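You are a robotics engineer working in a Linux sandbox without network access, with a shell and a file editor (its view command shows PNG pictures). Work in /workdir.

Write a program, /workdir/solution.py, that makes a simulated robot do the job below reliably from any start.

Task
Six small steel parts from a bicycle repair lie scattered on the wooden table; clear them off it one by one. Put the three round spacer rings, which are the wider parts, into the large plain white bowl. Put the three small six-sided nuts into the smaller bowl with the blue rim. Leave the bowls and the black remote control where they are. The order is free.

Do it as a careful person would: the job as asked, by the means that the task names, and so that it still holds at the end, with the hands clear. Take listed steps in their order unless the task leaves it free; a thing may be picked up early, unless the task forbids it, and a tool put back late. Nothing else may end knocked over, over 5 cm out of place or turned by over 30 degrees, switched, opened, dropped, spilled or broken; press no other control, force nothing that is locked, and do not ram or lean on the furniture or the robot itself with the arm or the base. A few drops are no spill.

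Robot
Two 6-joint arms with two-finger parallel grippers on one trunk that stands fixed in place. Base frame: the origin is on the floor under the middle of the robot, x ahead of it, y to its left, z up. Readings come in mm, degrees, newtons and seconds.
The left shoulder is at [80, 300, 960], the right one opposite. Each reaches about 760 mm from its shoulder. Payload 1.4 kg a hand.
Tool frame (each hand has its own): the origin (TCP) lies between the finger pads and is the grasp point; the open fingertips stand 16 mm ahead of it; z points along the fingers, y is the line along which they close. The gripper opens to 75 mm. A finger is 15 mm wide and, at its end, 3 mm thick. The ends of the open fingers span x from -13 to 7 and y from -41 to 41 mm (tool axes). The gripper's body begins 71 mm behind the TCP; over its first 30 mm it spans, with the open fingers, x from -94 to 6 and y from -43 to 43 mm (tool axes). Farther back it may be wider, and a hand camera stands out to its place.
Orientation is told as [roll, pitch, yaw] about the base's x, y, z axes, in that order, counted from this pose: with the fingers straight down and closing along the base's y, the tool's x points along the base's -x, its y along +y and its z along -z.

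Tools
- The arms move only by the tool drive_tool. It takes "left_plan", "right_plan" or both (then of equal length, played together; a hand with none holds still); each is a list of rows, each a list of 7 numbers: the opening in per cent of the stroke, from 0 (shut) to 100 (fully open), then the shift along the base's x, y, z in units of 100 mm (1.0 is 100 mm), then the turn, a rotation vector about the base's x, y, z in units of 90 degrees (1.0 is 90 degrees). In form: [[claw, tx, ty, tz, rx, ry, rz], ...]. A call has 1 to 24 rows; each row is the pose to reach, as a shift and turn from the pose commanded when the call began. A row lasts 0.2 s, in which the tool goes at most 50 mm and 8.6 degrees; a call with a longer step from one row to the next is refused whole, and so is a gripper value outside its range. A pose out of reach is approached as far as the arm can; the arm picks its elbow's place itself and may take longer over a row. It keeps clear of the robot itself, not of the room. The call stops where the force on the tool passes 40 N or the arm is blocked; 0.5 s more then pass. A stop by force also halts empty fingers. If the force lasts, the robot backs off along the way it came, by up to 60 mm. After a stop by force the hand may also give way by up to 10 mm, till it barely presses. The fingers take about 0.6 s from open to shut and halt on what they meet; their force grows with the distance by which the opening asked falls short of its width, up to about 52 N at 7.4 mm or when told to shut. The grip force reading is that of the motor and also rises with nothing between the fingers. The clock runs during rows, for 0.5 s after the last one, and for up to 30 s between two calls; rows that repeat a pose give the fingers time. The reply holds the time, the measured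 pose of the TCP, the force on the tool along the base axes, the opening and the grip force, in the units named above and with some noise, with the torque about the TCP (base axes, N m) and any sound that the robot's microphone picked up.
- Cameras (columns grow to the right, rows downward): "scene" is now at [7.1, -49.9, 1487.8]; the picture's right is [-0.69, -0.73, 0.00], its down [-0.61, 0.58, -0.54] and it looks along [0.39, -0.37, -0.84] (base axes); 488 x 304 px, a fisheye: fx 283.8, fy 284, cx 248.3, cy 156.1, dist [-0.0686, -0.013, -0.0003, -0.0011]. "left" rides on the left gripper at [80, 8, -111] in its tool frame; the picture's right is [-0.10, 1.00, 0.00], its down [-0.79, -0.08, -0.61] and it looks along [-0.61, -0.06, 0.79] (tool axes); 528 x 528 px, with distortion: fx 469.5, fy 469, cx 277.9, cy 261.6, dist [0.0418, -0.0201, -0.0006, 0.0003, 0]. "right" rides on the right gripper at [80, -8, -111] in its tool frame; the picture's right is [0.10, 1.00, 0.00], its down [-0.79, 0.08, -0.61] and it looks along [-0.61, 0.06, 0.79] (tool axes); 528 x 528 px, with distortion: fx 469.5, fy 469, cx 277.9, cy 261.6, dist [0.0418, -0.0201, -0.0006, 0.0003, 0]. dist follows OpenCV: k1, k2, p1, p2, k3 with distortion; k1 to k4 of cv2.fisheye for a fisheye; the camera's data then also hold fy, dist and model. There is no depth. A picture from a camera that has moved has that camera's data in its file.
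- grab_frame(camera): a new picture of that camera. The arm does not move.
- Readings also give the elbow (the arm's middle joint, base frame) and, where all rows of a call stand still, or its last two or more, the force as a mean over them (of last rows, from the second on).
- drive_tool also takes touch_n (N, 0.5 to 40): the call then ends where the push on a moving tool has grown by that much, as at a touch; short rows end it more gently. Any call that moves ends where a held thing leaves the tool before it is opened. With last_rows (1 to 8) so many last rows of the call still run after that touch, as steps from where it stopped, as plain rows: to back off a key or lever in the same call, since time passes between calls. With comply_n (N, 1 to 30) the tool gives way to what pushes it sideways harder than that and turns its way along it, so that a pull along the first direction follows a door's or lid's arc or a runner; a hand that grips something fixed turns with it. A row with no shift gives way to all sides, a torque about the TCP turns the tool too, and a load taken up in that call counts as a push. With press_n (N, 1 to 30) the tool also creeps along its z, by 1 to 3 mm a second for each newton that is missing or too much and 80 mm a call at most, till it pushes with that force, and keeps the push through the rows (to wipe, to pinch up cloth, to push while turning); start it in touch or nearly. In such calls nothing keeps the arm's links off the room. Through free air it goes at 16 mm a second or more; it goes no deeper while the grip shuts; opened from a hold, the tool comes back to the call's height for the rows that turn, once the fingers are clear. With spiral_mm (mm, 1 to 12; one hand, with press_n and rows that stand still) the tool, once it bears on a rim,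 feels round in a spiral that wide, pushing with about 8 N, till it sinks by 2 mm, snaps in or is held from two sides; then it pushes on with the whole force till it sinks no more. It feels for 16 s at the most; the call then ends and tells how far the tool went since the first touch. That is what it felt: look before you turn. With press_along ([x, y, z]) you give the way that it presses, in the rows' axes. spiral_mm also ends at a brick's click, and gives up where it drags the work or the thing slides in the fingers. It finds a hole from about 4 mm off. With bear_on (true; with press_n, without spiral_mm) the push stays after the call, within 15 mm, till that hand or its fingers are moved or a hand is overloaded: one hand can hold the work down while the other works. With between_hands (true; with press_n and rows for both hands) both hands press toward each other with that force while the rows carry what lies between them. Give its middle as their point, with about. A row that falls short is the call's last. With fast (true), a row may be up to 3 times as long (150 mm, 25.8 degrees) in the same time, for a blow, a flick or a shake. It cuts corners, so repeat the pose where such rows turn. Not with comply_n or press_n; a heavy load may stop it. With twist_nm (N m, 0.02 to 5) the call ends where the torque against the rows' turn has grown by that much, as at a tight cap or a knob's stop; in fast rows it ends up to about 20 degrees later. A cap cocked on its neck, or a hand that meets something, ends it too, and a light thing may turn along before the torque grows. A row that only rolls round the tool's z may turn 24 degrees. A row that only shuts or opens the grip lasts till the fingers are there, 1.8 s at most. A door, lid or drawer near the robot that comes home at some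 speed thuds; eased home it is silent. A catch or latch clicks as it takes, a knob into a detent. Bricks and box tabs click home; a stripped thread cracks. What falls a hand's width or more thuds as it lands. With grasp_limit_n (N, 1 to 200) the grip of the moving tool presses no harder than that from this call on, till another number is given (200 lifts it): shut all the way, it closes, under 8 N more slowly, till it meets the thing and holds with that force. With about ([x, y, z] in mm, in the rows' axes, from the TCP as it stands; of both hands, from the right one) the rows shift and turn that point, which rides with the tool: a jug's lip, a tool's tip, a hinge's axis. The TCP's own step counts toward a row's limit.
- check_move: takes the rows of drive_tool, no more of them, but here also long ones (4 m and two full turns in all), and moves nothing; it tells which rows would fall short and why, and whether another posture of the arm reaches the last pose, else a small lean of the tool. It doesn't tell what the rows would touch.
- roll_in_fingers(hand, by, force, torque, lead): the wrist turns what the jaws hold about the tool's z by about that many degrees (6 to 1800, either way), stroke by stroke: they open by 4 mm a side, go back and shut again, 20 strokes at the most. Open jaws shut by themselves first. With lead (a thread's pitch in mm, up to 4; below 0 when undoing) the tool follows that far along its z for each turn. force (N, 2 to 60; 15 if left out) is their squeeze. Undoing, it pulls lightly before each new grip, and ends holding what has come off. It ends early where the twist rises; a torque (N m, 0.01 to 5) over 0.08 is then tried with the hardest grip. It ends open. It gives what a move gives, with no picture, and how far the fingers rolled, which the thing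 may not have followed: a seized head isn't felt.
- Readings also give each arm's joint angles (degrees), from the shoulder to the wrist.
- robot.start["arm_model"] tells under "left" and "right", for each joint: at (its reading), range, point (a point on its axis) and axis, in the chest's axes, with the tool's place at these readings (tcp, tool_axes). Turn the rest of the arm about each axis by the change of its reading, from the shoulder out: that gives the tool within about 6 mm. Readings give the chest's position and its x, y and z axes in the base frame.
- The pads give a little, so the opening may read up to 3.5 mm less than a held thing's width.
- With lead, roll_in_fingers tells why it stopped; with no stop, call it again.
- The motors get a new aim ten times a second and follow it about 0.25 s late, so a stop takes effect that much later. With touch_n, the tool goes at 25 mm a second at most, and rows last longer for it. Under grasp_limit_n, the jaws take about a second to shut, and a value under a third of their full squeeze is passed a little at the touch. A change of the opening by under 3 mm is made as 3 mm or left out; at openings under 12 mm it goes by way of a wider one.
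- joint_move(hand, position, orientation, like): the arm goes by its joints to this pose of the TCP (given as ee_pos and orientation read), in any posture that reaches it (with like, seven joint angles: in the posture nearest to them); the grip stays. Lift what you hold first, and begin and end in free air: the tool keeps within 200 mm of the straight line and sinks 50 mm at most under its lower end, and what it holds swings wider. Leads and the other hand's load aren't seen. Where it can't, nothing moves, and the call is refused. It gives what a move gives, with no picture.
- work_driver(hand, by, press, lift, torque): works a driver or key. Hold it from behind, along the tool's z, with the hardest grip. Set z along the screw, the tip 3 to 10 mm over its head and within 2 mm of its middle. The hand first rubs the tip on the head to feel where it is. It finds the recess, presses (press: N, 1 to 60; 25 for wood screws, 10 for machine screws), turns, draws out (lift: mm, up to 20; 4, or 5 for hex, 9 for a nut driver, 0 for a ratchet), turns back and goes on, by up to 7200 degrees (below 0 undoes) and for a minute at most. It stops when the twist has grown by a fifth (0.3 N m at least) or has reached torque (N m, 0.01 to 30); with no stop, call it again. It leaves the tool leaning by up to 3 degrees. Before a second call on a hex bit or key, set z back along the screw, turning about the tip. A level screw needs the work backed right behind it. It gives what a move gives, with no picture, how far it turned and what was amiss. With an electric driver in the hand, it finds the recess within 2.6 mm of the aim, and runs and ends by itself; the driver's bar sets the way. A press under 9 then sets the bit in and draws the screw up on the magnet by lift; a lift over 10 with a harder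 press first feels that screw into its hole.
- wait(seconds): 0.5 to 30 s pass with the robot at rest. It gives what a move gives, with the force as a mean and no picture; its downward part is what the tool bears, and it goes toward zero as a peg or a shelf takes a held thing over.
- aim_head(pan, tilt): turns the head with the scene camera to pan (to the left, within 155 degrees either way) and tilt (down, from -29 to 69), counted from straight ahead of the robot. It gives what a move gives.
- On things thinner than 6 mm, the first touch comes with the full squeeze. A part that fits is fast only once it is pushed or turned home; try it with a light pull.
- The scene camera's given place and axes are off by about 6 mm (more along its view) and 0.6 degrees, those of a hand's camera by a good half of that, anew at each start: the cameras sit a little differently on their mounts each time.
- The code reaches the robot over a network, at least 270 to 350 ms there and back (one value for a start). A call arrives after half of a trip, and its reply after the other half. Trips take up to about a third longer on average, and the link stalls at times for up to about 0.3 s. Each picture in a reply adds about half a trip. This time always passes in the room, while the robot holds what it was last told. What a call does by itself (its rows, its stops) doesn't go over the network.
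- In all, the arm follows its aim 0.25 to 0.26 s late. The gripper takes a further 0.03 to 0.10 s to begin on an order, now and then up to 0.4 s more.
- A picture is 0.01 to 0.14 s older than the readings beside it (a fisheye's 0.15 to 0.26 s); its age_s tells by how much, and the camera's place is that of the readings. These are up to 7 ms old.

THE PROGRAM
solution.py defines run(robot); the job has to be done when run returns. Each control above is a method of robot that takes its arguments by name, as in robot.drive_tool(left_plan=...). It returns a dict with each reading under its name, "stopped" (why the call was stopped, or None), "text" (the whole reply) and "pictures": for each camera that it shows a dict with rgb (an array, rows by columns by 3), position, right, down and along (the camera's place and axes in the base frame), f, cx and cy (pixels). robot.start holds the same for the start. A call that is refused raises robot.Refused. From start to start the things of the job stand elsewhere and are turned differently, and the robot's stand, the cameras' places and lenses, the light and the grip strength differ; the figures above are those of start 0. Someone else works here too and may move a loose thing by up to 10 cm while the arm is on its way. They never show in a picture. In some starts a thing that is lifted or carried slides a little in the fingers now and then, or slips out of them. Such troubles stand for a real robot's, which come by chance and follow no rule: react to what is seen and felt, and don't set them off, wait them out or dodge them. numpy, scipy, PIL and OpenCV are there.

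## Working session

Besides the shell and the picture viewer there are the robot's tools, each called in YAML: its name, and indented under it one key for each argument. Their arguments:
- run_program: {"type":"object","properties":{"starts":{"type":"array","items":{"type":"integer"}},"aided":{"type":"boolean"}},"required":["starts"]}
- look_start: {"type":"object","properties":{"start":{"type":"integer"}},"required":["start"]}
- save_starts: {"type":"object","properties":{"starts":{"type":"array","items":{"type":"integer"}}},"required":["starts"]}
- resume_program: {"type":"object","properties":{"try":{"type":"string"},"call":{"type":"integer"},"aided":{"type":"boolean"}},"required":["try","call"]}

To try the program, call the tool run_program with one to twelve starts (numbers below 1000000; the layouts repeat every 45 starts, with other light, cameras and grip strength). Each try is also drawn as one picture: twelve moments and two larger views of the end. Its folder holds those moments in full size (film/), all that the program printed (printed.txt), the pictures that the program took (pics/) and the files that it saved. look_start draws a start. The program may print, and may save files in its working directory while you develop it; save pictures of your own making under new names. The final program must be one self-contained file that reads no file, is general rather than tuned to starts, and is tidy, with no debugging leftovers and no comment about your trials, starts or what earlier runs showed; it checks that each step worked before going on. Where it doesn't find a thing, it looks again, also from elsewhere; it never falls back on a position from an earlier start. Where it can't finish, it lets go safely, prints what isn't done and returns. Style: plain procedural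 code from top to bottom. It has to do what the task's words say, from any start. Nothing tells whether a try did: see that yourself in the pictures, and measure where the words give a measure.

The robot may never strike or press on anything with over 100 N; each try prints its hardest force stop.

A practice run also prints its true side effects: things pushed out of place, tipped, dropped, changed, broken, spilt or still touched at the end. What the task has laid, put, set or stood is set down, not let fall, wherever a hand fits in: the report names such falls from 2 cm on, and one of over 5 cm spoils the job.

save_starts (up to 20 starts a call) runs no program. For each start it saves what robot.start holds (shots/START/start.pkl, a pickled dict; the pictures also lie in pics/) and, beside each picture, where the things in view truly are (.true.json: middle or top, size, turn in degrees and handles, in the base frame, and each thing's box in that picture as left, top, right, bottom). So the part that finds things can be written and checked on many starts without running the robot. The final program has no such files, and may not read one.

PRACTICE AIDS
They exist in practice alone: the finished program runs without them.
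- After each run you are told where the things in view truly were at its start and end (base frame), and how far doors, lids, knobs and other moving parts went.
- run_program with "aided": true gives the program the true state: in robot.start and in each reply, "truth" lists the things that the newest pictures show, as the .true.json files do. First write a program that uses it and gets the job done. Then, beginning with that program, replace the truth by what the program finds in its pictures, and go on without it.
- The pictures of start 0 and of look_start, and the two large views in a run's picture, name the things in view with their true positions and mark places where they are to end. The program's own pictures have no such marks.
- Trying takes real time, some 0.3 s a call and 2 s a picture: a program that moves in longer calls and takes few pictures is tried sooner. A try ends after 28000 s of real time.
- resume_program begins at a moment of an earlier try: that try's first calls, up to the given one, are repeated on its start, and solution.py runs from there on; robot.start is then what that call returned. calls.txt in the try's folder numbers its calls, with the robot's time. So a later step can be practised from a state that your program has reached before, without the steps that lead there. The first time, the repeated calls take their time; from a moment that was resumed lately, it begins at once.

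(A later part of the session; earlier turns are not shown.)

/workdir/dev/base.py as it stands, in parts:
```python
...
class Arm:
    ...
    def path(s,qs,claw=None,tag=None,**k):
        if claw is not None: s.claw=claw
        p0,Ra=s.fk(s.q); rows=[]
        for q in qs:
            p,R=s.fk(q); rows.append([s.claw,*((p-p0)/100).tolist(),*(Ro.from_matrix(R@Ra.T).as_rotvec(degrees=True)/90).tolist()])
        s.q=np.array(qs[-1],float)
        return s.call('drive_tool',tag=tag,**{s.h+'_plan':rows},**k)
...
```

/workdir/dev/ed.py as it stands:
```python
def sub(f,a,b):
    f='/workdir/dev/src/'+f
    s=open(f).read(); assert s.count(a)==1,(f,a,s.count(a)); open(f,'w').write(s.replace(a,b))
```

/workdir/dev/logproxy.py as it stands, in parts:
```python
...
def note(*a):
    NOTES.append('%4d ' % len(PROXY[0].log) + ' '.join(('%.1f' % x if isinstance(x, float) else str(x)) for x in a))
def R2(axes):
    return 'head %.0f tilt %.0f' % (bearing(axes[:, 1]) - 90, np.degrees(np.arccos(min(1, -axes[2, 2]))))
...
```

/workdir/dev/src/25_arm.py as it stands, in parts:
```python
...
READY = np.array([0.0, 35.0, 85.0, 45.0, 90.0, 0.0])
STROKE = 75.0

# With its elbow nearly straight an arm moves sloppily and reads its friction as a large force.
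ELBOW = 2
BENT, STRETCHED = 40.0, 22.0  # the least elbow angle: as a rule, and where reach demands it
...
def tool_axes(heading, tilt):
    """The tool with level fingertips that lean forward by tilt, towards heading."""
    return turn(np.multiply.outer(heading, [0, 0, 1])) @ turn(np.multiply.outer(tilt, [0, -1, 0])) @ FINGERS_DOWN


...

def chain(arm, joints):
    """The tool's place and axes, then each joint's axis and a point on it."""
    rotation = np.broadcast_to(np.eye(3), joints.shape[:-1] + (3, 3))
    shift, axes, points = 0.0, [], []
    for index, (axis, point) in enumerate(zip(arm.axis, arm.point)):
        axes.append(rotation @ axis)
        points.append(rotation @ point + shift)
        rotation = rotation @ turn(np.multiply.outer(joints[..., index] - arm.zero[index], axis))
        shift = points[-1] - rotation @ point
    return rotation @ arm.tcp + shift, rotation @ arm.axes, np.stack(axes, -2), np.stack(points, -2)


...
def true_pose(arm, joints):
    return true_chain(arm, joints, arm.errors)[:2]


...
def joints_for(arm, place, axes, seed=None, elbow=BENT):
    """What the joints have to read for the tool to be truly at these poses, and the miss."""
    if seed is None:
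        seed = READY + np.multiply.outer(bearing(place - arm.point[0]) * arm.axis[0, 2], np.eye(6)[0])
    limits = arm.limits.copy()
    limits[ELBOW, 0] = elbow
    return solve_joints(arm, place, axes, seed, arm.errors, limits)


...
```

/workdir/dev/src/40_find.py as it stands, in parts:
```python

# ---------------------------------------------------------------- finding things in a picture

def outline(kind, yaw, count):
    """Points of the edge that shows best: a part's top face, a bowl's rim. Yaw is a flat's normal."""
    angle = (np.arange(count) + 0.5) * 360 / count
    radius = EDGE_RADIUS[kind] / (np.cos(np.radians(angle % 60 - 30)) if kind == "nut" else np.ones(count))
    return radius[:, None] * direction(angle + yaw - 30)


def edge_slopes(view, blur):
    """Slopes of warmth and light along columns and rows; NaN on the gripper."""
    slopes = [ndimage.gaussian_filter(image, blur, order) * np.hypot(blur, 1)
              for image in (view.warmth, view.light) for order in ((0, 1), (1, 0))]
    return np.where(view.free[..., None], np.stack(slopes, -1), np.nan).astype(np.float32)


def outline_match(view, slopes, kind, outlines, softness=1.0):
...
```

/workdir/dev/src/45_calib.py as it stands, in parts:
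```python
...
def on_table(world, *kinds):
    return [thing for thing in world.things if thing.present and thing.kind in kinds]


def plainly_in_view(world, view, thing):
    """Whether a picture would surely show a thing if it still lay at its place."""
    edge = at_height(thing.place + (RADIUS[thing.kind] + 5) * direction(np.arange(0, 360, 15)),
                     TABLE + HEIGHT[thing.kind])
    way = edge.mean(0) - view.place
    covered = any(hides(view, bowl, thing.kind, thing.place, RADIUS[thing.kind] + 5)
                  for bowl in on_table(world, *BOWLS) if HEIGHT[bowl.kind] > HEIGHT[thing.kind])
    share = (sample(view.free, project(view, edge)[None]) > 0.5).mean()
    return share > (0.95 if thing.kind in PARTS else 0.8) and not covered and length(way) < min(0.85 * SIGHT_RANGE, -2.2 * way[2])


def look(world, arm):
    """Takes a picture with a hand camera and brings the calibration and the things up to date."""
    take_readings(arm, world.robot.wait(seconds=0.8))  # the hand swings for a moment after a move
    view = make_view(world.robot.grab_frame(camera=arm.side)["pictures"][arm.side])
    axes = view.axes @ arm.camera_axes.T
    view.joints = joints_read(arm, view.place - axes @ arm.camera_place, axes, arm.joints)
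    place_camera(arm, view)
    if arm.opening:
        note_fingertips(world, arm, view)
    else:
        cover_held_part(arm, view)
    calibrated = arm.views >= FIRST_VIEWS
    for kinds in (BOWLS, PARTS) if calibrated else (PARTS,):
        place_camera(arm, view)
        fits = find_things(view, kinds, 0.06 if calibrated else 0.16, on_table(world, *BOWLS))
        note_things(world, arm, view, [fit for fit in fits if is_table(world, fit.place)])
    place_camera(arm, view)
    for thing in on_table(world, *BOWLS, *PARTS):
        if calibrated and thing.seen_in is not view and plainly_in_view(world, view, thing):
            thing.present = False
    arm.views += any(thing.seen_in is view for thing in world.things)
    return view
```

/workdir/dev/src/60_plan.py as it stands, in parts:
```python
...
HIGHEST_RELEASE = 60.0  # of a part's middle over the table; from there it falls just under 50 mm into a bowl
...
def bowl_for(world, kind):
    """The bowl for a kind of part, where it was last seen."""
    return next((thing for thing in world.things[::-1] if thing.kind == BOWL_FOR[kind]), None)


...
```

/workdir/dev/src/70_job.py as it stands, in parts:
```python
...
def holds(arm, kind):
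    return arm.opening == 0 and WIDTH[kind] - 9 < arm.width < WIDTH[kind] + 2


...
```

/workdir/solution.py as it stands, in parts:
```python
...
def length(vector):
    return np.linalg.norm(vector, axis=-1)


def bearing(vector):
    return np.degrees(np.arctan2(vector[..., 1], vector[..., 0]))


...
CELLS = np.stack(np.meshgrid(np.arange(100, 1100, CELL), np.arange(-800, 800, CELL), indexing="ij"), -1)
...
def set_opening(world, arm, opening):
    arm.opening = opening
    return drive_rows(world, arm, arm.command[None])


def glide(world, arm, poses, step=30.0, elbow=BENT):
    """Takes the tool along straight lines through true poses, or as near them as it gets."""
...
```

```bash
cd /workdir; cat dev/src/50_move.py dev/src/60_plan.py
```

```text
# ---------------------------------------------------------------- moving

TRAVEL_HEIGHT = TABLE + 150  # a move by the joints may sink 50 mm and still clears the bowls
GRIP_FORCE = 20.0  # ample for these light parts, which a harder grip can squeeze out


def take_readings(arm, reply):
    seed = np.array(reply[arm.side + "_joint angles"])[JOINTS]
    arm.joints = joints_read(arm, *read_pose(reply, arm.side), seed)
    arm.width = reply[arm.side + "_width"]


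def move(world, arm, goal, control, **arguments):
    """Calls a control that takes an arm to these joint angles. False if it is refused or stopped."""
    try:
        reply = control(**arguments)
    except world.robot.Refused:
        return False
    take_readings(arm, reply)
    arm.command = arm.joints if reply["stopped"] else goal
    return not reply["stopped"]


def drive_rows(world, arm, joints):
    """Commands postures, one a row, with the arm's present opening."""
    start, start_axes = chain(arm, arm.command)[:2]
    places, axes = chain(arm, joints)[:2]
    rows = np.column_stack([np.full(len(joints), 100 * arm.opening / STROKE),
                            (places - start) / 100, turn_vector(axes @ start_axes.T) / 90])
    return move(world, arm, joints[-1], world.robot.drive_tool, grasp_limit_n=GRIP_FORCE,
                **{arm.side + "_plan": rows.tolist()})


def drive(world, arm, path):
    """Follows a path of postures, starting and ending gently. False if the robot stopped it."""
    false_alarms = 0
    while len(path):
        path = np.vstack([arm.command, path])
        marks = np.r_[0, np.cumsum(np.maximum(np.abs(np.diff(path, axis=0)).max(1) / 6, 1))]
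        span = marks[-1] / np.ceil(marks[-1] / 16)
        time = np.linspace(0, 1, max(int(np.ceil(1.5 * span)), 4) + 1)[1:]
        steps = span * time ** 2 * (3 - 2 * time)
        if drive_rows(world, arm, np.column_stack([np.interp(steps, marks, angles) for angles in path.T])):
            path = path[marks > span + 1e-6]
        elif false_alarms < 3 and arm.joints[ELBOW] < BENT - 5 and arm.width > 10:
            false_alarms += 1
            path = path[min(length(chain(arm, path)[0] - chain(arm, arm.joints)[0]).argmin() + 1, len(path) - 1):]
        else:
            return False
    return True


def set_opening(world, arm, opening):
    arm.opening = opening
    return drive_rows(world, arm, arm.command[None])


def glide(world, arm, poses, step=30.0, elbow=BENT):
    """Takes the tool along straight lines through true poses, or as near them as it gets."""
    start, start_axes = true_pose(arm, arm.command)
    path = [arm.command]
    for place, axes in poses:
        swing = turn_vector(axes @ start_axes.T)
        count = int(max(length(place - start) / step, length(swing) / 6)) + 1
        share = np.arange(1, count + 1)[:, None] / count
        line = start + share * (place - start), turn(share * swing) @ start_axes
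        path.extend(joints_for(arm, *line, path[-1], elbow)[0])
        start, start_axes = place, axes
    return drive(world, arm, path[1:])


def settle(world, arm, place, axes, tolerance):
    """Takes up the joints' friction, which leaves each short of its aim. Returns what is still missing."""
    goal = joints_for(arm, place, axes, arm.joints, STRETCHED)[0]
    for _ in range(3):
        if length(place - true_pose(arm, arm.joints)[0]) < tolerance:
            break
        missing, lag = goal - arm.joints, arm.command - arm.joints
        lead = np.where(lag * missing > 0, np.minimum(np.abs(lag), 1.6), np.minimum(np.abs(lag) / 2, 0.4))
        if not drive(world, arm, [np.where(np.abs(missing) > 0.05, goal + np.sign(missing) * lead, arm.command)]):
            break
    return place - true_pose(arm, arm.joints)[0]


def rise(world, arm, height):
    place, axes = true_pose(arm, arm.command)
    if place[2] < height - 5 or arm.width < arm.opening - 5:
        glide(world, arm, [(at_height(place[:2], max(height, place[2])), axes)])


def swing_to(world, arm, joints):
    """Goes up, then by the joints to a posture high over the table."""
    for other in world.arms:
        if other is not arm and not np.array_equal(joints, PARKED):
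            park(world, other)
    rise(world, arm, TRAVEL_HEIGHT)
    place, axes = chain(arm, joints)[:2]
    orientation = Rotation.from_matrix(axes @ FINGERS_DOWN).as_euler("xyz", degrees=True)
    return move(world, arm, joints, world.robot.joint_move, hand=arm.side, position=place.tolist(),
                orientation=orientation.tolist(), like=np.insert(joints, 2, 0).tolist())


def park(world, arm):
    return np.array_equal(arm.command, PARKED) or swing_to(world, arm, PARKED)


# ---------------------------------------------------------------- planning

# Height over the table against distance from the middle, as seen from above.
PROFILE = {"ring": ([0, 17.5], [10, 10]), "nut": ([0, 11.5], [8, 8]),
           "white bowl": ([33, 50, 61, 68, 71, 76], [8, 16, 30, 48, 71, 71]),
           "blue bowl": ([23, 36, 43, 47, 48, 53], [7, 13, 23, 36, 51, 51])}
REMOTE_HEIGHT = 28.0
WIDTH = {"ring": 34.0, "nut": 22.0}
PAD = np.array([0.0, 0.0, 11.0])  # where the fingers meet a part, in the tool's axes
TIP = np.array([6.6, 0.0, 16.0])  # the fingertips' lowest edge
LET_GO = 8.0  # how far the fingers open to release a part
HIGHEST_RELEASE = 60.0  # of a part's middle over the table; from there it falls just under 50 mm into a bowl


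def hand_points(arm, opening):
    """Points on the underside of fingers, gripper body, camera and wrist, in the tool's axes."""
    points = []
    for back in range(0, 70, 4):
        web = np.interp(back, [0, 16, 26, 36, 46, 54], [-4, -16, -27, -42, -64, -92])
        outer = opening / 2 + 3 + 0.3 * back
        points += [(x, side * outer, TIP[2] - back)
                   for x in np.linspace(web, TIP[0], 3 + int(-web / 8)) for side in (-1, 1)]
    across = np.linspace(-1, 1, 11) * max(43, opening / 2 + 26)
    points += [(x, y, -54) for x in np.linspace(-94, 6, 11) for y in across]
    points += [(6, y, z) for z in (-64, -74, -84) for y in across]
    points += [(x, arm.camera_place[1] + y, z) for x in np.linspace(6, 97, 11) for y in (-15, 0, 15)
               for z in (-102, -131)]
    points += [(0, y, z) for y in (-35, 0, 35) for z in range(-140, -220, -12)]
    return np.array(points)


def part_points(kind, grasp_axes):
    """Points on a held part, in the tool's axes, with its middle first."""
    edge = RADIUS[kind] * direction(np.arange(0, 360, 30))
    level = np.vstack([[0, 0, HEIGHT[kind] / 2], at_height(edge, 0.0), at_height(edge, HEIGHT[kind])])
    return (level - grip_place(np.zeros(2), grasp_axes) + [0, 0, TABLE]) @ grasp_axes


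def grip_place(spot, axes):
    """The tool's place with the pads at a spot and the fingertips on the table."""
    return at_height(spot - (axes @ PAD)[..., :2], TABLE - (axes @ TIP)[..., 2])


def relief(world, without=None):
    """Height of the things over the table, for each cell of the map."""
    heights = np.where(world.remote, REMOTE_HEIGHT, 0.0)
    for thing in known_bowls(world) + on_table(world, *PARTS):
        radii, tops = PROFILE[thing.kind]
        filling = max([HEIGHT[kind] for kind in world.delivered if BOWL_FOR[kind] == thing.kind], default=0)
        if thing is not without:
            tops = np.maximum(tops, tops[0] + filling)
            heights = np.maximum(heights, np.interp(length(CELLS - thing.place), radii, tops, right=0))
    return heights.astype(np.float32)


def lowest_height(heights, margin, xy, axes, points):
    """How low the tool may come straight down, keeping a margin from the things."""
    widened = cv2.dilate(heights, disc(margin))
    widened += 0.5 * margin * (widened > 0)
    turned = points @ axes.swapaxes(-1, -2)
    return TABLE + (map_value(widened, turned[..., :2] + xy[..., None, :]) - turned[..., 2]).max(-1)


def posture_cost(joints):
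    """The arms avoid a stretched elbow, and swinging out into the unknown room beside the table."""
    return np.maximum(BENT + 8 - joints[:, ELBOW], 0) + np.maximum(PARKED[0] - joints[:, 0], 0)


def plan_view(arm, spot, height=0.0, aside=0.0, lean=0.0, distance=300.0):
    """A posture from which the hand camera sees a spot, in the part of the picture that the fingers leave free."""
    swing, tilt, farther = combinations(range(-45, 46, 15), range(-10, 51, 5), (0, 40, 80, 130))
    axes = tool_axes(bearing(spot - arm.point[0, :2]) + swing, tilt)
    line = axes @ arm.camera_axes @ [0, -0.31, 0.95]
    place = at_height(spot, TABLE + height) - (distance + farther)[:, None] * line - axes @ arm.camera_place
    joints, miss = joints_for(arm, place, axes)
    cost = np.abs(tilt - lean) + np.abs(swing - aside) / 2 + farther / 5 + posture_cost(joints)
    cost[(miss > 1) | (place[:, 2] < TRAVEL_HEIGHT) | (length(place[:, :2] - arm.point[0, :2]) < 170)] = np.inf
    best = cost.argmin()
    return Record(cost=cost[best], arm=arm, joints=joints[best], place=place[best], axes=axes[best])


def plan_grasp(world, arm, part):
    """The best way to take a part: within reach, clear of its neighbours, a nut by its flats."""
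    swing, tilt = combinations(range(-90, 91, 5), [*range(0, 45, 5), *range(44, 53, 2)])
    heading = bearing(part.place - arm.point[0, :2]) + swing
    axes = tool_axes(heading, tilt)
    place = grip_place(part.place, axes)
    joints, miss = joints_for(arm, place, axes, elbow=STRETCHED)
    cost = np.abs(tilt - 12) / 2 + np.abs(swing) / 8 + posture_cost(joints) + np.where(miss > 3, np.inf, 20 * miss)
    if part.kind == "nut":
        cost += np.abs((heading - part.yaw) % 60 - 30) / 4
    heights, best = relief(world, without=part), Record(cost=np.inf)
    for margin, spare, penalty in ((10, 24, 0), (6, 18, 12), (4, 12, 30), (2, 8, 60)):
        opening = WIDTH[part.kind] + spare
        free = lowest_height(heights, margin, place[:, :2], axes, hand_points(arm, opening)) < place[:, 2] + 0.5
        total = np.where(free, cost + penalty, np.inf)
        if total.min() < best.cost:
            best = Record(cost=total.min(), axes=axes[total.argmin()], opening=opening)
    return best


def plan_release(world, arm, kind, grasp_axes, middle, spread, wish=0.0):
    """The pose within reach that brings a held part lowest, within some spread around a place."""
    ticks = np.linspace(-spread, spread, 7)
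    swing, tilt, *shift = combinations(range(-45, 46, 15), [*range(0, 48, 4), *range(48, 76, 2)], ticks, ticks)
    shift = np.stack(shift, -1)
    swing, tilt, shift = (values[length(shift) < 1.06 * spread] for values in (swing, tilt, shift))
    axes = tool_axes(bearing(middle - arm.point[0, :2]) + swing, tilt)
    held = part_points(kind, grasp_axes)
    xy = middle + shift - (axes @ held[0])[:, :2]
    points = np.vstack([held, hand_points(arm, WIDTH[kind] + LET_GO)])
    for margin in (5, 2):
        place = at_height(xy, lowest_height(relief(world), margin, xy, axes, points))
        over_table = place[:, 2] + (axes @ held[0])[:, 2] - TABLE
        joints, miss = joints_for(arm, place, axes, elbow=STRETCHED)
        cost = over_table + np.abs(tilt - 12) / 20 + np.abs(swing) / 30 + length(shift - wish) / 4
        cost += posture_cost(joints) / 3 + 2 * np.maximum(over_table - 42, 0)
        cost[(miss > 0.3) | (over_table > HIGHEST_RELEASE - 3)] = np.inf
        best = cost.argmin()
        if np.isfinite(cost[best]) and over_table[best] < HIGHEST_RELEASE - 12:
            break
    return Record(cost=cost[best], place=place[best], axes=axes[best], tilt=tilt[best], over_table=over_table[best])


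def plan_drop_off(world, arm, kind, grasp_axes):
    """The release of a part in its bowl; each part of a kind gets its own third of the floor."""
    bowl = bowl_for(world, kind)
    beside = RADIUS[kind] * direction(120.0 * world.delivered.count(kind))
    return plan_release(world, arm, kind, grasp_axes, bowl.place, RADIUS[bowl.kind] - RADIUS[kind] - 14, beside)


def meeting_spot(world):
    """A free piece of table that both arms reach."""
    free = cv2.erode((world.table & (relief(world) == 0)).astype(np.uint8), disc(70), borderValue=0) > 0
    farther = np.maximum(*(length(CELLS - arm.point[0, :2]) for arm in world.arms))
    return CELLS.reshape(-1, 2)[np.where(free, farther, np.inf).argmin()]


def plan_route(world, arm, kind, start, end):
    """Corners of a way between two places that does not lead over the wrong bowl."""
    way = end - start
    aside = direction(bearing(way) + 90)
    for bowl in known_bowls(world):
        share = (bowl.place - start) @ way / (way @ way + 1e-9)
        berth = RADIUS[bowl.kind] + 50
        if bowl.kind != BOWL_FOR[kind] and 0 < share < 1 and abs((bowl.place - start) @ aside) < berth - 10:
            corners = [bowl.place + berth * aside, bowl.place - berth * aside]
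            in_reach = [corner for corner in corners if length(corner - arm.point[0, :2]) < length(end - arm.point[0, :2]) + 30]
            return [start, *sorted(in_reach, key=lambda corner: length(corner - start) + length(end - corner))[:1], end]
    return [start, end]


def bowl_for(world, kind):
    """The bowl for a kind of part, where it was last seen."""
    return next((thing for thing in world.things[::-1] if thing.kind == BOWL_FOR[kind]), None)


def known_bowls(world):
    return [bowl for bowl in (bowl_for(world, kind) for kind in PARTS) if bowl is not None]
```

```bash
cd /workdir; cat dev/src/70_job.py dev/logproxy.py; cat dev/build.sh dev/nt.sh dev/ed.py
```

```text
# ---------------------------------------------------------------- looking around

def look_at(world, arms, spot, **wishes):
    """Looks at a spot with whichever of these arms sees it best."""
    plan = min((plan_view(arm, spot, **wishes) for arm in arms), key=lambda plan: plan.cost)
    return np.isfinite(plan.cost) and swing_to(world, plan.arm, plan.joints) and look(world, plan.arm)


def overview(world):
    """Spots at which the head camera sees something, with the arms out of its way."""
    for arm in world.arms:
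        park(world, arm)
    return read_overview(world, make_view(world.robot.grab_frame(camera="scene")["pictures"]["scene"]))


def first_views(world, arm, spots):
    """Looks at the nearest parts from several sides, so that the calibration can begin."""
    wishes = [dict(aside=-30, distance=340), dict(aside=30), dict(lean=25)]
    for spot in sorted(spots, key=lambda spot: length(spot - arm.point[0, :2])):
        before = -1
        while before < arm.views < FIRST_VIEWS:
            before = arm.views
            look_at(world, [arm], spot, **wishes[arm.views])


def inspect(world, spots):
    """Looks closely at each spot that no known thing accounts for, then at the bowls with both arms."""
    for spot in spots:
        if not any(length(spot - thing.place) < RADIUS[thing.kind] + 25 for thing in on_table(world, *BOWLS, *PARTS)):
            look_at(world, world.arms, spot, height=20)
    for arm in world.arms:
        for bowl in known_bowls(world):
            if arm.side not in bowl.seen_by:
                look_at(world, [arm], bowl.place, height=HEIGHT[bowl.kind])


def sweep(world):
    """Searches the table within reach with the hand cameras, beginning behind the bowls."""
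    spots = [bowl.place + (RADIUS[bowl.kind] + 40) * direction(bearing(bowl.place) + swing)
             for bowl in known_bowls(world) for swing in (-50, 50)]
    spots += [spot for spot in CELLS[30::60, 40::80].swapaxes(0, 1).reshape(-1, 2) if is_table(world, spot)
              and min(length(spot - arm.point[0, :2]) for arm in world.arms) < 720]
    for spot in spots:
        if all_found(world):
            break
        look_at(world, world.arms, spot, distance=360)


def all_found(world):
    return all(on_table(world, BOWL_FOR[kind]) and
               len(on_table(world, kind)) + world.delivered.count(kind) >= PARTS_OF_A_KIND for kind in PARTS)


# ---------------------------------------------------------------- moving one part

def holds(arm, kind):
    return arm.opening == 0 and WIDTH[kind] - 9 < arm.width < WIDTH[kind] + 2


def pick(world, arm, part):
    """Comes down on a part in stages, looking at each. Returns the grasp if the part is held."""
    grasp = plan_grasp(world, arm, part)
    if not np.isfinite(grasp.cost):
        return None
    arm.opening = grasp.opening
    for heights, step, elbow in (((100, 55), 35, BENT), ((14,), 15, STRETCHED)):
        poses = [(grip_place(part.place, grasp.axes) + [0, 0, height], grasp.axes) for height in heights]
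        arrived = glide(world, arm, poses, step, elbow)
        look(world, arm)
        if not (arrived and part.present):
            return None
    glide(world, arm, [(grip_place(part.place, grasp.axes), grasp.axes)], 6, STRETCHED)
    for slack in (2.0, 2.5, 4.0):
        settle(world, arm, grip_place(part.place, grasp.axes) - [0, 0, 1.5], grasp.axes, 1.8)
        look(world, arm)
        missing = grip_place(part.place, grasp.axes) - true_pose(arm, arm.joints)[0]
        note("pick", arm.side, part.kind, part.place, "missing", missing, "present", part.present, grasp.cost, grasp.opening, R2(grasp.axes), arm.joints[2])
        if not part.present:
            return None
        if length(missing[:2]) < slack and missing[2] > 1 - slack:
            set_opening(world, arm, 0.0)
            note("width", arm.width)
            return grasp if holds(arm, part.kind) else None
    return None


def carry(world, arm, kind, grasp, goal):
    """Takes a held part to a pose, or as low over it as is safe. False if it is lost on the way."""
    start, start_axes = true_pose(arm, arm.command)
    corners = np.array(plan_route(world, arm, kind, start[:2], goal.place[:2]))
    marks = np.r_[0, np.cumsum(length(np.diff(corners, axis=0)) + 1e-6)]
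    swing = turn_vector(goal.axes @ start_axes.T)
    share = np.linspace(0, 1, int(max(marks[-1] / 28, length(swing) / 5.5)) + 2)
    xy = np.column_stack([np.interp(share * marks[-1], marks, values) for values in corners.T])
    axes = turn(np.outer(share, swing)) @ start_axes
    points = np.vstack([part_points(kind, grasp.axes), hand_points(arm, WIDTH[kind])])
    heights = np.full(len(share), lowest_height(relief(world), 24, xy, axes, points).max() + 16)
    heights = np.maximum(heights, start[2] + share * (goal.place[2] - start[2]))
    return glide(world, arm, zip(at_height(xy, heights), axes), 35) and holds(arm, kind)


def approach_bowl(world, arm, kind, grasp):
    """Carries a part to its bowl and makes sure where that stands. Returns the release."""
    release = plan_drop_off(world, arm, kind, grasp.axes)
    if not np.isfinite(release.cost):
        return None
    wishes = [dict(distance=260), dict(distance=340, aside=30), dict(distance=380, aside=-30)]
    for wish in wishes if release.tilt > 35 else [None] + wishes:  # a steep hand sees the rim from over the release
        bowl = bowl_for(world, kind)
        goal = plan_view(arm, bowl.place, HEIGHT[bowl.kind], **wish) if wish else release
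        if not (np.isfinite(goal.cost) and carry(world, arm, kind, grasp, goal)):
            return None
        view = look(world, arm)
        if bowl_for(world, kind).seen_in is view:
            release = plan_drop_off(world, arm, kind, grasp.axes)
            if not np.isfinite(release.cost):
                return None
            there = length(release.place[:2] - goal.place[:2]) < 15
            return release if there or carry(world, arm, kind, grasp, release) else None
    return None


def set_down(world, arm, kind, release):
    """Lowers a held part and lets go if it has come low enough. True if it was let go there."""
    above = at_height(release.place[:2], true_pose(arm, arm.command)[0][2]), release.axes
    glide(world, arm, [above, (release.place, release.axes)], 12, STRETCHED)
    if not holds(arm, kind):
        return False
    missing = settle(world, arm, release.place, release.axes, 2.5)
    note("release", release.over_table, R2(release.axes), arm.joints[2], "missing", missing, "width", arm.width, PEEK(arm, kind))
    there = holds(arm, kind) and length(missing) < 12 and release.over_table - missing[2] < HIGHEST_RELEASE
    if there:
        set_opening(world, arm, arm.width + LET_GO)
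    glide(world, arm, [above], 15, STRETCHED)
    return there


def choose_arm(world, part):
    """The arm that best takes a part: one that also reaches its bowl, else one that can pass it on."""
    grasps = [plan_grasp(world, arm, part) for arm in world.arms]
    axes = [grasp.axes if np.isfinite(grasp.cost) else tool_axes(0.0, 12.0) for grasp in grasps]
    releases = np.array([plan_drop_off(world, arm, part.kind, each).cost for arm, each in zip(world.arms, axes)])
    costs = [grasp.cost for grasp in grasps] + 2 * np.minimum(releases, 200 + releases.min())
    note("options", part.kind, part.index, part.place, costs, releases)
    return world.arms[costs.argmin()] if np.isfinite(costs.min()) else None


def bring(world, arm, part, grasp):
    """Puts a held part into its bowl, else on the table for another try. True if it is in the bowl."""
    kind = part.kind
    release = approach_bowl(world, arm, kind, grasp)
    if release and set_down(world, arm, kind, release):
        return True
    if not holds(arm, kind):  # it has slipped out
        note("LOST", kind, true_pose(arm, arm.joints)[0])
        return False
    for spot in (meeting_spot(world), part.place, part.place):
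        release = plan_release(world, arm, kind, grasp.axes, spot, 3.0)
        if holds(arm, kind) and np.isfinite(release.cost) and carry(world, arm, kind, grasp, release):
            set_down(world, arm, kind, release)
    return False


def deliver(world, part):
    """One try at a part. True if it is in its bowl."""
    arm = choose_arm(world, part)
    part.tries += 1
    if arm is None:
        return False
    grasp = look_at(world, [arm], part.place) and part.present and pick(world, arm, part)
    part.present &= not grasp
    done = bool(grasp) and bring(world, arm, part, grasp)
    if done:
        world.delivered.append(part.kind)
    if arm.opening == 0:
        set_opening(world, arm, arm.width + LET_GO)
    rise(world, arm, TABLE + 100)
    arm.opening = STROKE
    return done


# ---------------------------------------------------------------- the job

def next_part(world):
    parts = [part for part in on_table(world, *PARTS) if part.tries < 3 and len(on_table(world, *BOWLS)) == 2]
    return min(parts, key=lambda part: (part.tries, part.kind, part.place[0]), default=None)


def run(robot):
    world = Record(robot=robot, things=[], sightings=[], delivered=[],
                   arms=[make_arm(robot.start, index, side) for index, side in enumerate(("right", "left"))])
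    robot.aim_head(pan=0, tilt=55)
    spots = overview(world)
    for arm in world.arms:
        first_views(world, arm, spots)
    tries, sweeps = 20, 2
    while tries:
        inspect(world, spots)
        if sweeps and next_part(world) is None and not all_found(world):
            sweeps -= 1
            sweep(world)
        if next_part(world) is None:
            break
        while tries and next_part(world) is not None:
            tries -= 1
            if not deliver(world, next_part(world)):
                break
        spots = overview(world)
    for arm in world.arms:
        park(world, arm)
    print("delivered", world.delivered, [(t.kind, t.place) for t in on_table(world, *PARTS)])


# ================= DEV ONLY =================
import pickle, time, traceback
NOTES = []
PROXY = []
def note(*a):
    NOTES.append('%4d ' % len(PROXY[0].log) + ' '.join(('%.1f' % x if isinstance(x, float) else str(x)) for x in a))
def R2(axes):
    return 'head %.0f tilt %.0f' % (bearing(axes[:, 1]) - 90, np.degrees(np.arccos(min(1, -axes[2, 2]))))
class Proxy:
    def __init__(s, robot):
        s.r = robot; s.start = robot.start; s.Refused = robot.Refused; s.log = []; s.last = robot.start; s.world = None
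    def __getattr__(s, name):
        def call(**k):
            if len(s.log) > 520: raise RuntimeError('too many calls')
            try:
                r = getattr(s.r, name)(**k)
            except s.r.Refused as e:
                note('REFUSED', name, str(e)[:300]); s.log.append(dict(name=name, k=k, refused=str(e))); raise
            if 'clock' in r: s.last = r
            s.log.append(dict(name=name, k=k, r=r, last={a: b for a, b in s.last.items() if a not in ('pictures', 'truth', 'text', 'arm_model')}))
            if r.get('stopped'): note('STOPPED', name, r['stopped'])
            return r
        return call
_look = look
def look(world, arm):
    n = len(world.things); was = [t for t in world.things if t.present]
    view = _look(world, arm)
    PROXY[0].log[-1]['state'] = dict(errors=arm.errors, things=[(t.kind, t.index, t.place, t.present, t.seen_in is view) for t in world.things], command=arm.command, joints=view.joints)
    note('look', arm.side, 'seen', [t.kind[0] + str(t.index) for t in world.things if t.seen_in is view],
         *['NEW %s%d %s' % (t.kind[0], t.index, t.place) for t in world.things[n:]],
         *['GONE %s%d' % (t.kind[0], t.index) for t in was if not t.present])
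    return view
_run = run
def run(robot):
    np.set_printoptions(precision=1, suppress=True, linewidth=200, legacy='1.25')
    p = Proxy(robot); PROXY.append(p); PROXY[0] = p; NOTES.clear(); t = time.process_time()
    try: _run(p)
    except Exception: print(traceback.format_exc())
    finally:
        note('cpu', time.process_time() - t)
        pickle.dump((robot.start, p.log), open('log.pkl', 'wb')); open('notes.txt', 'w').write('\n'.join(NOTES) + '\n')

def PEEK(arm, kind):
    p = PROXY[0]
    if 'truth' not in p.start or true_pose(arm, arm.joints)[0][2] < TABLE + 28: return ''
    tr = p.r.grab_frame(camera=arm.side).get('truth', [])
    place, axes = true_pose(arm, arm.joints); pad = place + axes @ PAD
    c = [np.array(t['centre']) for t in tr if t['name'] in ('stem spacer', 'axle nut')]
    return 'pad %s true %s' % (pad, min(c, key=lambda c: length(c - pad))) if c else ''
cd /workdir/dev; cat src/*.py logproxy.py > ../solution.py; python3 -m py_compile ../solution.py && wc -l ../solution.py
#!/bin/sh
# notes without the plain looks
for d in /workdir/runs/$1; do echo "== $d"; grep -vE "look (left|right) seen \[[^]]*\]$" $d/notes.txt | cut -c1-190; done
def sub(f,a,b):
    f='/workdir/dev/src/'+f
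    s=open(f).read(); assert s.count(a)==1,(f,a,s.count(a)); open(f,'w').write(s.replace(a,b))
```

```bash
cd /workdir; ls runs | tail -30; ls runs/013_*32*; sh dev/nt.sh "013_*32"; cat runs/013_*32/printed.txt
```

```text
006_start44
006_start8
007_start21
008_start10
008_start12
008_start19
008_start22
008_start25
008_start26
008_start29
008_start3
008_start36
008_start37
008_start39
008_start6
009_start25
009_start36
010_start25
010_start36
011_start36
012_start22
012_start25
012_start3
012_start6
013_start15
013_start18
013_start25
013_start3
013_start32
013_start7
calls.txt
film
film.png
log.pkl
notes.txt
pics
printed.txt
solution.py
== /workdir/runs/013_start32
   7 look right seen ['n0'] NEW n0 [ 567.  -314.7]
  10 look right seen ['n1'] NEW n1 [ 679.7 -147.7]
  17 look left seen ['r2', 'r3'] NEW r2 [454.2 215.9] NEW r3 [574.   -1.6]
  20 look left seen ['r2', 'r4'] NEW r4 [679.2 259. ]
  23 look left seen ['r2', 'r3', 'r4', 'n5'] NEW n5 [683.1 171.2]
  27 look right seen ['b6', 'r7', 'n8'] NEW b6 [651.8 -62.4] NEW r7 [562.   17.7] NEW n8 [ 563.  -111.5] GONE r3
  31 look left seen ['b6', 'w9'] NEW w9 [717.7 144. ]
  35 options nut 8 [ 551.6 -105.8] [45.7 78.9] [21.1 30.9]
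  50 pick right nut [ 555.8 -110.3] missing [-1.6 -1.8 -0.2] present True 3.8 46.0 head 22 tilt 15 49.1
  55 pick right nut [ 556.  -110.6] missing [-1.8 -1.  -0.6] present True 3.8 46.0 head 22 tilt 15 49.8
  56 width 20.6
  64 release 19.4 head 22 tilt 40 50.4 missing [0.3 1.  3.8] width 20.4 
  66 options nut 0 [ 571.3 -312.3] [61.9  inf] [28.7 37.8]
  80 pick right nut [ 571.5 -312.5] missing [-0.5  0.2  0.1] present True 4.7 46.0 head -21 tilt 15 60.5
  81 width 21.0
  87 release 25.6 head 22 tilt 40 55.1 missing [-0.8 -0.2 -1.1] width 21.0 pad [643.3 -62.7 789. ] true [ 683. -159.  764.]
  89 options nut 5 [680.3 152.6] [inf inf] [29.8 38.7]
  92 options nut 1 [ 686.8 -151. ] [82.5  inf] [27.1 38.7]
 107 pick right nut [ 687.9 -152.5] missing [-2.  -2.9 -1.2] present True 28.5 46.0 head 43 tilt 50 54.7
 112 pick right nut [ 687.9 -152.5] missing [-3.3  0.1 -1. ] present True 28.5 46.0 head 43 tilt 50 54.7
 117 pick right nut [ 687.9 -152.5] missing [ 0.1 -1.6 -0.7] present True 28.5 46.0 head 43 tilt 50 54.5
 118 width 18.3
 125 release 23.2 head 22 tilt 40 53.5 missing [-0.4 -0.4  1.7] width 18.3 pad [645.7 -62.7 785.7] true [554.  10. 765.]
 127 options ring 2 [453.2 230.6] [489.7  73.7] [ inf 36.4]
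 142 pick left ring [453.3 230.8] missing [-0.2 -0.5  0.6] present True 1.0 58.0 head -10 tilt 10 98.6
 143 width 29.0
 149 release 27.5 head 1 tilt 58 40.6 missing [-1.6 -0.2 -1.6] width 28.8 pad [751.1 136.  789.9] true [752. 128. 790.]
 151 options ring 7 [557.3  15.2] [494.1  91.6] [ inf 42.5]
 166 pick left ring [557.9  16.5] missing [0.1 1.1 0. ] present True 6.5 58.0 head -30 tilt 25 52.6
 167 width 33.0
 174 release 36.0 head -14 tilt 50 46.9 missing [-0.7 -0.1  1. ] width 33.0 pad [720.2 137.  797.1] true [717. 126. 796.]
 176 options ring 4 [668.  253.4] [ inf 97.7] [ inf 40.9]
 191 pick left ring [668.1 254.7] missing [-1.3 -0.1  0.5] present True 16.5 58.0 head -24 tilt 40 63.5
 192 width 32.8
 198 release 35.0 head -14 tilt 50 46.7 missing [0.4 0.1 0.9] width 32.8 pad [719.5 136.1 797.1] true [716. 129. 794.]
 200 options nut 5 [680.5 153.6] [inf inf] [27.5 36.5]
 203 options nut 5 [680.5 153.6] [inf inf] [27.5 36.5]
 204 cpu 74.2
delivered ['nut', 'nut', 'nut', 'ring', 'ring', 'ring'] [('nut', array([680.5, 153.6]))]
```

View /workdir/runs/013_start32/film.png

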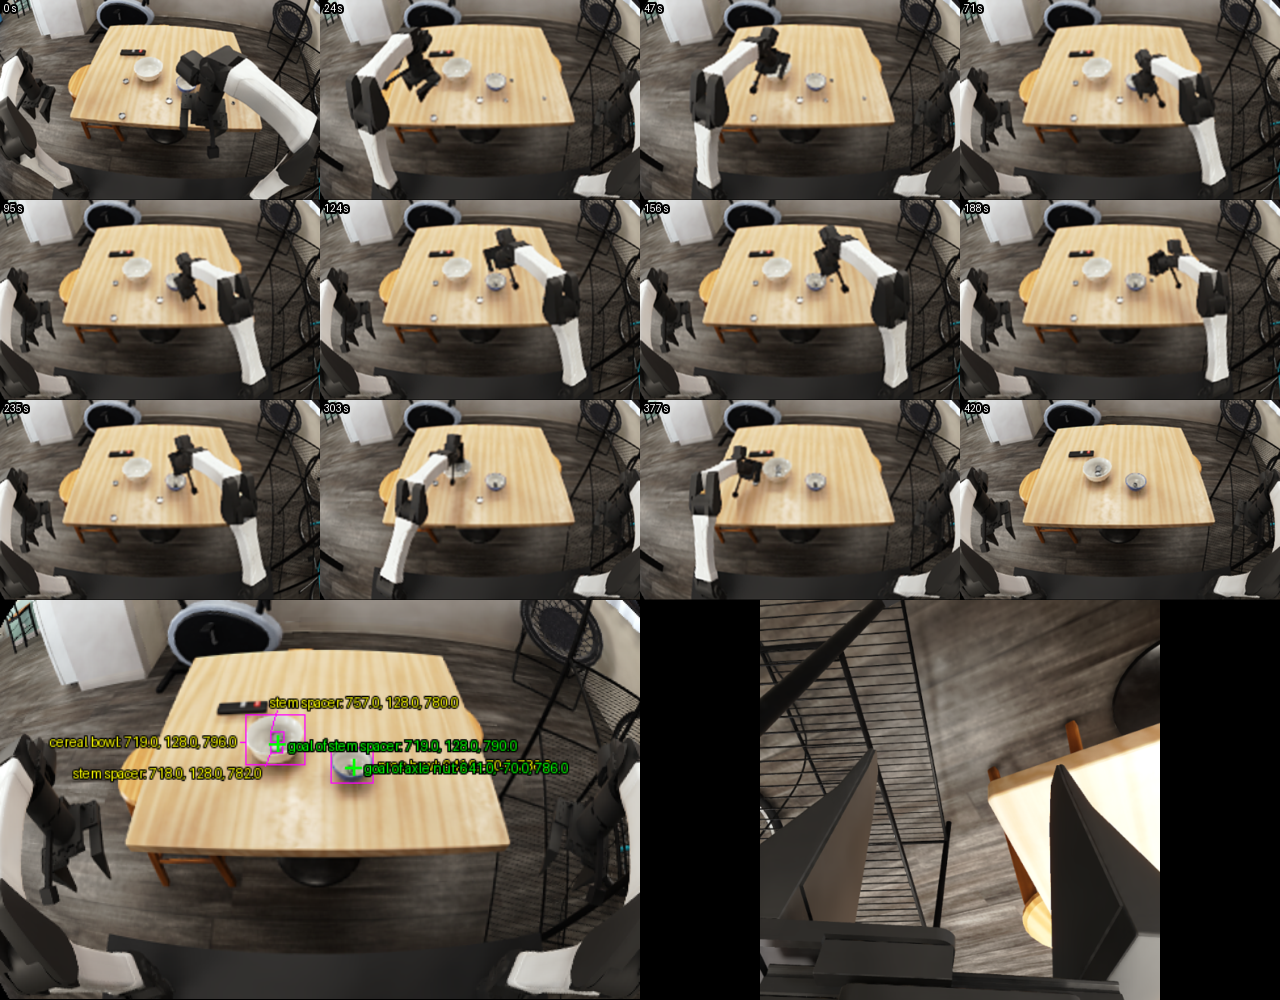

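```bash
cd /workdir; cat dev/t_show.py; python3 dev/t_show.py 013_start32 23 31 2>&1 | tail -5
```

```text
from lib import *
pat=sys.argv[1]; ids=[int(a) for a in sys.argv[2:]]
for name,st,L in logs(pat):
    ims=[]
    for i in ids:
        e=L[i-1]
        for c,p in e['r']['pictures'].items():
            img=label(p['rgb'],'%d %s age %s'%(i,c,p.get('age_s')))
            print(i,c,np.array(e['last'].get(c+'_joint angles',0)),'state',e.get('state',{}).get('joints'), [(NAME.get(t['name'],t['name']),t.get('middle')) for t in e['r'].get('truth',[]) if t['name']!='bay table'])
            ims.append(img)
    sheet(ims,min(len(ims),4),'show.png',0.7 if len(ims)>2 else 1)
23 left [  9.2   5.9   0.  113.9  41.9  89.2   0.1] state [  9.2   5.8 113.9  41.8  89.1   0. ] [('ring', None), ('white bowl', None), ('ring', None), ('ring', None), ('nut', None), ('blue bowl', None), ('nut', None)]
31 left [18.2 44.2  0.  59.9 45.4 87.9  0.3] state [18.2 44.  60.2 45.2 87.9  0.3] [('ring', None), ('white bowl', None), ('ring', None), ('ring', None), ('nut', None), ('blue bowl', None), ('nut', None), ('remote power button', None), ('remote channel button', None), ('remote', None)]
```

View /workdir/view/show.png

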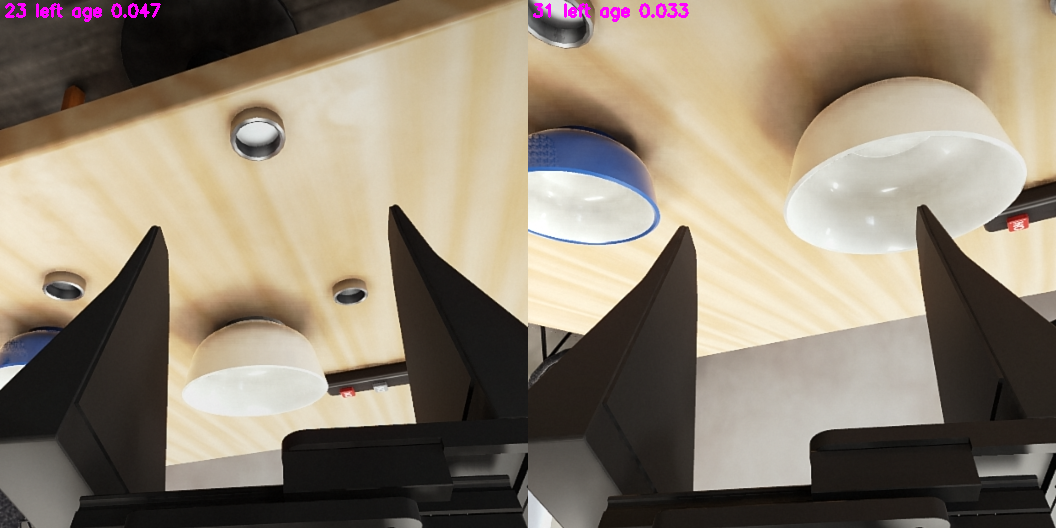

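```bash
cd /workdir; cp -r dev/src dev/src_013; cat > dev/src/10_head.py <<'EOF'
"""Clears three spacer rings and three nuts off a table, each kind into its bowl.

The head camera finds the things roughly. The hand cameras find them exactly, and their
pictures also calibrate the arms, whose readings are some millimetres and degrees off.
Lengths are in mm and angles in degrees; places are in the base frame.
"""
from types import SimpleNamespace as Record

import cv2
import numpy as np
from scipy import ndimage
from scipy.optimize import minimize
from scipy.spatial.transform import Rotation

# ---------------------------------------------------------------- the things of the job

PARTS = ("ring", "nut")
BOWLS = ("blue bowl", "white bowl")
BOWL_FOR = {"ring": "white bowl", "nut": "blue bowl"}
PARTS_OF_A_KIND = 3

TABLE = 760.0  # height of the table top
HEIGHT = {"ring": 10.0, "nut": 8.0, "white bowl": 71.0, "blue bowl": 51.0}
RADIUS = {"ring": 17.0, "nut": 10.2, "white bowl": 75.0, "blue bowl": 52.0}
WIDTH = {"ring": 34.0, "nut": 22.0}  # at the widest
REMOTE_HEIGHT = 28.0

# Distances from a thing's middle, and its height over the table at each, as seen from above.
PROFILE = {"ring": ([0, 17.5], [10, 10]), "nut": ([0, 11.5], [8, 8]),
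           "white bowl": ([33, 50, 61, 68, 71, 76], [8, 16, 30, 48, 71, 71]),
           "blue bowl": ([23, 36, 43, 47, 48, 53], [7, 13, 23, 36, 51, 51])}
EOF
python3 - <<'EOF'
import sys; sys.path.insert(0,'/workdir/dev')
from ed import sub
sub('40_find.py','''# ---------------------------------------------------------------- finding things in a picture

''','''# ---------------------------------------------------------------- finding things in a picture

SIGHT_RANGE = 520.0  # how far off a hand camera still makes out a part

# The edge by which a thing is found: its radius, and how much warmer the colour is outside it.
EDGE_RADIUS = {"ring": 17.0, "nut": 9.5, "white bowl": 75.0, "blue bowl": 49.0}
EDGE_STEP = {"ring": 0.05, "nut": 0.05, "white bowl": 0.025, "blue bowl": -0.05}

# How well an edge has to match and what share of it has to show; it takes more to believe in a new thing.
LEAST = {"ring": Record(score=0.7, share=0.7, new_score=0.82, new_share=0.9),
         "nut": Record(score=0.7, share=0.7, new_score=0.82, new_share=0.9),
         "white bowl": Record(score=0.5, share=0.4, new_score=0.55, new_share=0.7),
         "blue bowl": Record(score=0.75, share=0.4, new_score=0.9, new_share=0.7)}


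''')
sub('60_plan.py','''# Height over the table against distance from the middle, as seen from above.
PROFILE = {"ring": ([0, 17.5], [10, 10]), "nut": ([0, 11.5], [8, 8]),
           "white bowl": ([33, 50, 61, 68, 71, 76], [8, 16, 30, 48, 71, 71]),
           "blue bowl": ([23, 36, 43, 47, 48, 53], [7, 13, 23, 36, 51, 51])}
REMOTE_HEIGHT = 28.0
WIDTH = {"ring": 34.0, "nut": 22.0}
PAD = np.array([0.0, 0.0, 11.0])  # where the fingers meet a part, in the tool's axes
TIP = np.array([6.6, 0.0, 16.0])  # the fingertips' lowest edge
LET_GO = 8.0  # how far the fingers open to release a part
''','''LET_GO = 8.0  # how much wider than a part the fingers open to release it
''')
sub('25_arm.py','''STROKE = 75.0
''','''STROKE = 75.0
PAD = np.array([0.0, 0.0, 11.0])  # where the fingers meet a part, in the tool's axes
TIP = np.array([6.6, 0.0, 16.0])  # the fingertips' lowest edge
''')
sub('60_plan.py','''            in_reach = [corner for corner in corners if length(corner - arm.point[0, :2]) < length(end - arm.point[0, :2]) + 30]
            return [start, *sorted(in_reach, key=lambda corner: length(corner - start) + length(end - corner))[:1], end]
''','''            corners = [corner for corner in corners if reach_to(arm, corner) < reach_to(arm, end) + 30]
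            corners.sort(key=lambda corner: length(corner - start) + length(end - corner))
            return [start, *corners[:1], end]
''')
sub('25_arm.py','''def chain(arm, joints):''','''def reach_to(arm, spots):
    """How far spots of the table lie from an arm's shoulder, seen from above."""
    return length(spots - arm.point[0, :2])


def heading_to(arm, spot):
    return bearing(spot - arm.point[0, :2])


def chain(arm, joints):''')
sub('60_plan.py','axes = tool_axes(bearing(spot - arm.point[0, :2]) + swing, tilt)','axes = tool_axes(heading_to(arm, spot) + swing, tilt)')
sub('60_plan.py','(length(place[:, :2] - arm.point[0, :2]) < 170)','(reach_to(arm, place[:, :2]) < 170)')
sub('60_plan.py','heading = bearing(part.place - arm.point[0, :2]) + swing','heading = heading_to(arm, part.place) + swing')
sub('60_plan.py','tool_axes(bearing(middle - arm.point[0, :2]) + swing, tilt)','tool_axes(heading_to(arm, middle) + swing, tilt)')
sub('60_plan.py','length(CELLS - arm.point[0, :2]) for','reach_to(arm, CELLS) for')
sub('70_job.py','key=lambda spot: length(spot - arm.point[0, :2])','key=lambda spot: reach_to(arm, spot)')
sub('70_job.py','min(length(spot - arm.point[0, :2]) for','min(reach_to(arm, spot) for')
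sub('25_arm.py','bearing(place - arm.point[0]) * arm.axis[0, 2]','heading_to(arm, place[..., :2]) * arm.axis[0, 2]')
sub('45_calib.py','''    return share > (0.95 if thing.kind in PARTS else 0.8) and not covered and length(way) < min(0.85 * SIGHT_RANGE, -2.2 * way[2])
''','''    near_and_steep = length(way) < min(0.85 * SIGHT_RANGE, -2.2 * way[2])
    return share > (0.95 if thing.kind in PARTS else 0.8) and near_and_steep and not covered


def forget_missing(world, view):
    """Drops things that a picture should have shown, and parts that are merely the foot of a bowl."""
    for thing in on_table(world, *BOWLS, *PARTS):
        thing.present = thing.seen_in is view or not plainly_in_view(world, view, thing)
    for bowl in on_table(world, *BOWLS):
        for part in on_table(world, *PARTS):
            part.present = length(part.place - bowl.place) > 0.65 * RADIUS[bowl.kind]
''')
sub('45_calib.py','''    for thing in on_table(world, *BOWLS, *PARTS):
        if calibrated and thing.seen_in is not view and plainly_in_view(world, view, thing):
            thing.present = False
    arm.views''','''    if calibrated:
        forget_missing(world, view)
    arm.views''')
import re
s=open('/workdir/dev/src/70_job.py').read()
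s=re.sub(r'\n +note\(.*','',s)
open('/workdir/dev/src/70_job.py','w').write(s)
sub('70_job.py','''    there = holds(arm, kind) and length(missing) < 12 and release.over_table - missing[2] < HIGHEST_RELEASE
    if there:
        set_opening(world, arm, arm.width + LET_GO)
    glide(world, arm, [above], 15, STRETCHED)
    return there
''','''    there = holds(arm, kind) and length(missing) < 12 and release.over_table - missing[2] < HIGHEST_RELEASE
    released = there and let_go(world, arm, kind)
    glide(world, arm, [above], 15, STRETCHED)
    return released
''')
sub('70_job.py','''def pick(world, arm, part):''','''def let_go(world, arm, kind):
    """Opens the fingers a little wider than a part. True once they are clear of it."""
    for _ in range(3):
        set_opening(world, arm, WIDTH[kind] + LET_GO)
        if arm.width > WIDTH[kind] + 2:
            return True
    return False


def pick(world, arm, part):''')
sub('70_job.py','''        set_opening(world, arm, arm.width + LET_GO)
    rise''','''        let_go(world, arm, part.kind)
    rise''')
sub('70_job.py','''    print("delivered", world.delivered, [(t.kind, t.place) for t in on_table(world, *PARTS)])
''','''    report(world)
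''')
sub('70_job.py','''def run(robot):''','''def report(world):
    for kind in PARTS:
        seen = len(on_table(world, kind))
        unseen = max(PARTS_OF_A_KIND - world.delivered.count(kind) - seen, 0)
        if bowl_for(world, kind) is None:
            print(f"Not done: the {BOWL_FOR[kind]} was not found.")
        if seen or unseen:
            print(f"Not done: of the {kind}s, {seen} still lie on the table and {unseen} could not be found.")
        else:
            print(f"The {kind}s are in the {BOWL_FOR[kind]}.")


def run(robot):''')
EOF
cat >> dev/logproxy.py <<'EOF'

_pick = pick
def pick(world, arm, part):
    g = _pick(world, arm, part)
    note('pick', arm.side, part.kind, part.index, part.place, 'OK' if g else 'FAILED', 'present', part.present, 'width', arm.width, 'elbow', arm.joints[2],
         *(['cost', g.cost, 'open', g.opening, R2(g.axes)] if g else []))
    return g
_settle = settle
def settle(world, arm, place, axes, tolerance):
    m = _settle(world, arm, place, axes, tolerance)
    if tolerance > 2: note('  settle missing', m, 'width', arm.width)
    return m
_set_down = set_down
def set_down(world, arm, kind, release):
    r = _set_down(world, arm, kind, release)
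    note('release', 'OK' if r else 'FAILED', release.over_table, R2(release.axes), release.place)
    return r
_bring = bring
def bring(world, arm, part, grasp):
    r = _bring(world, arm, part, grasp)
    if not r: note('BRING FAILED', part.kind, 'width', arm.width, true_pose(arm, arm.joints)[0])
    return r
_sweep = sweep
def sweep(world):
    note('SWEEP'); _sweep(world)
_overview = overview
def overview(world):
    s = _overview(world); note('overview', s.tolist()); return s
_choose_arm = choose_arm
def choose_arm(world, part):
    a = _choose_arm(world, part)
    if a is None: note('NO ARM', part.kind, part.index, part.place)
    return a
EOF
sh dev/build.sh; awk 'length>120 {print FILENAME": "FNR}' dev/src/*.py; python3 -m pyflakes solution.py 2>&1 | head
```

```text
1148 ../solution.py
python3.13: No module named pyflakes
```

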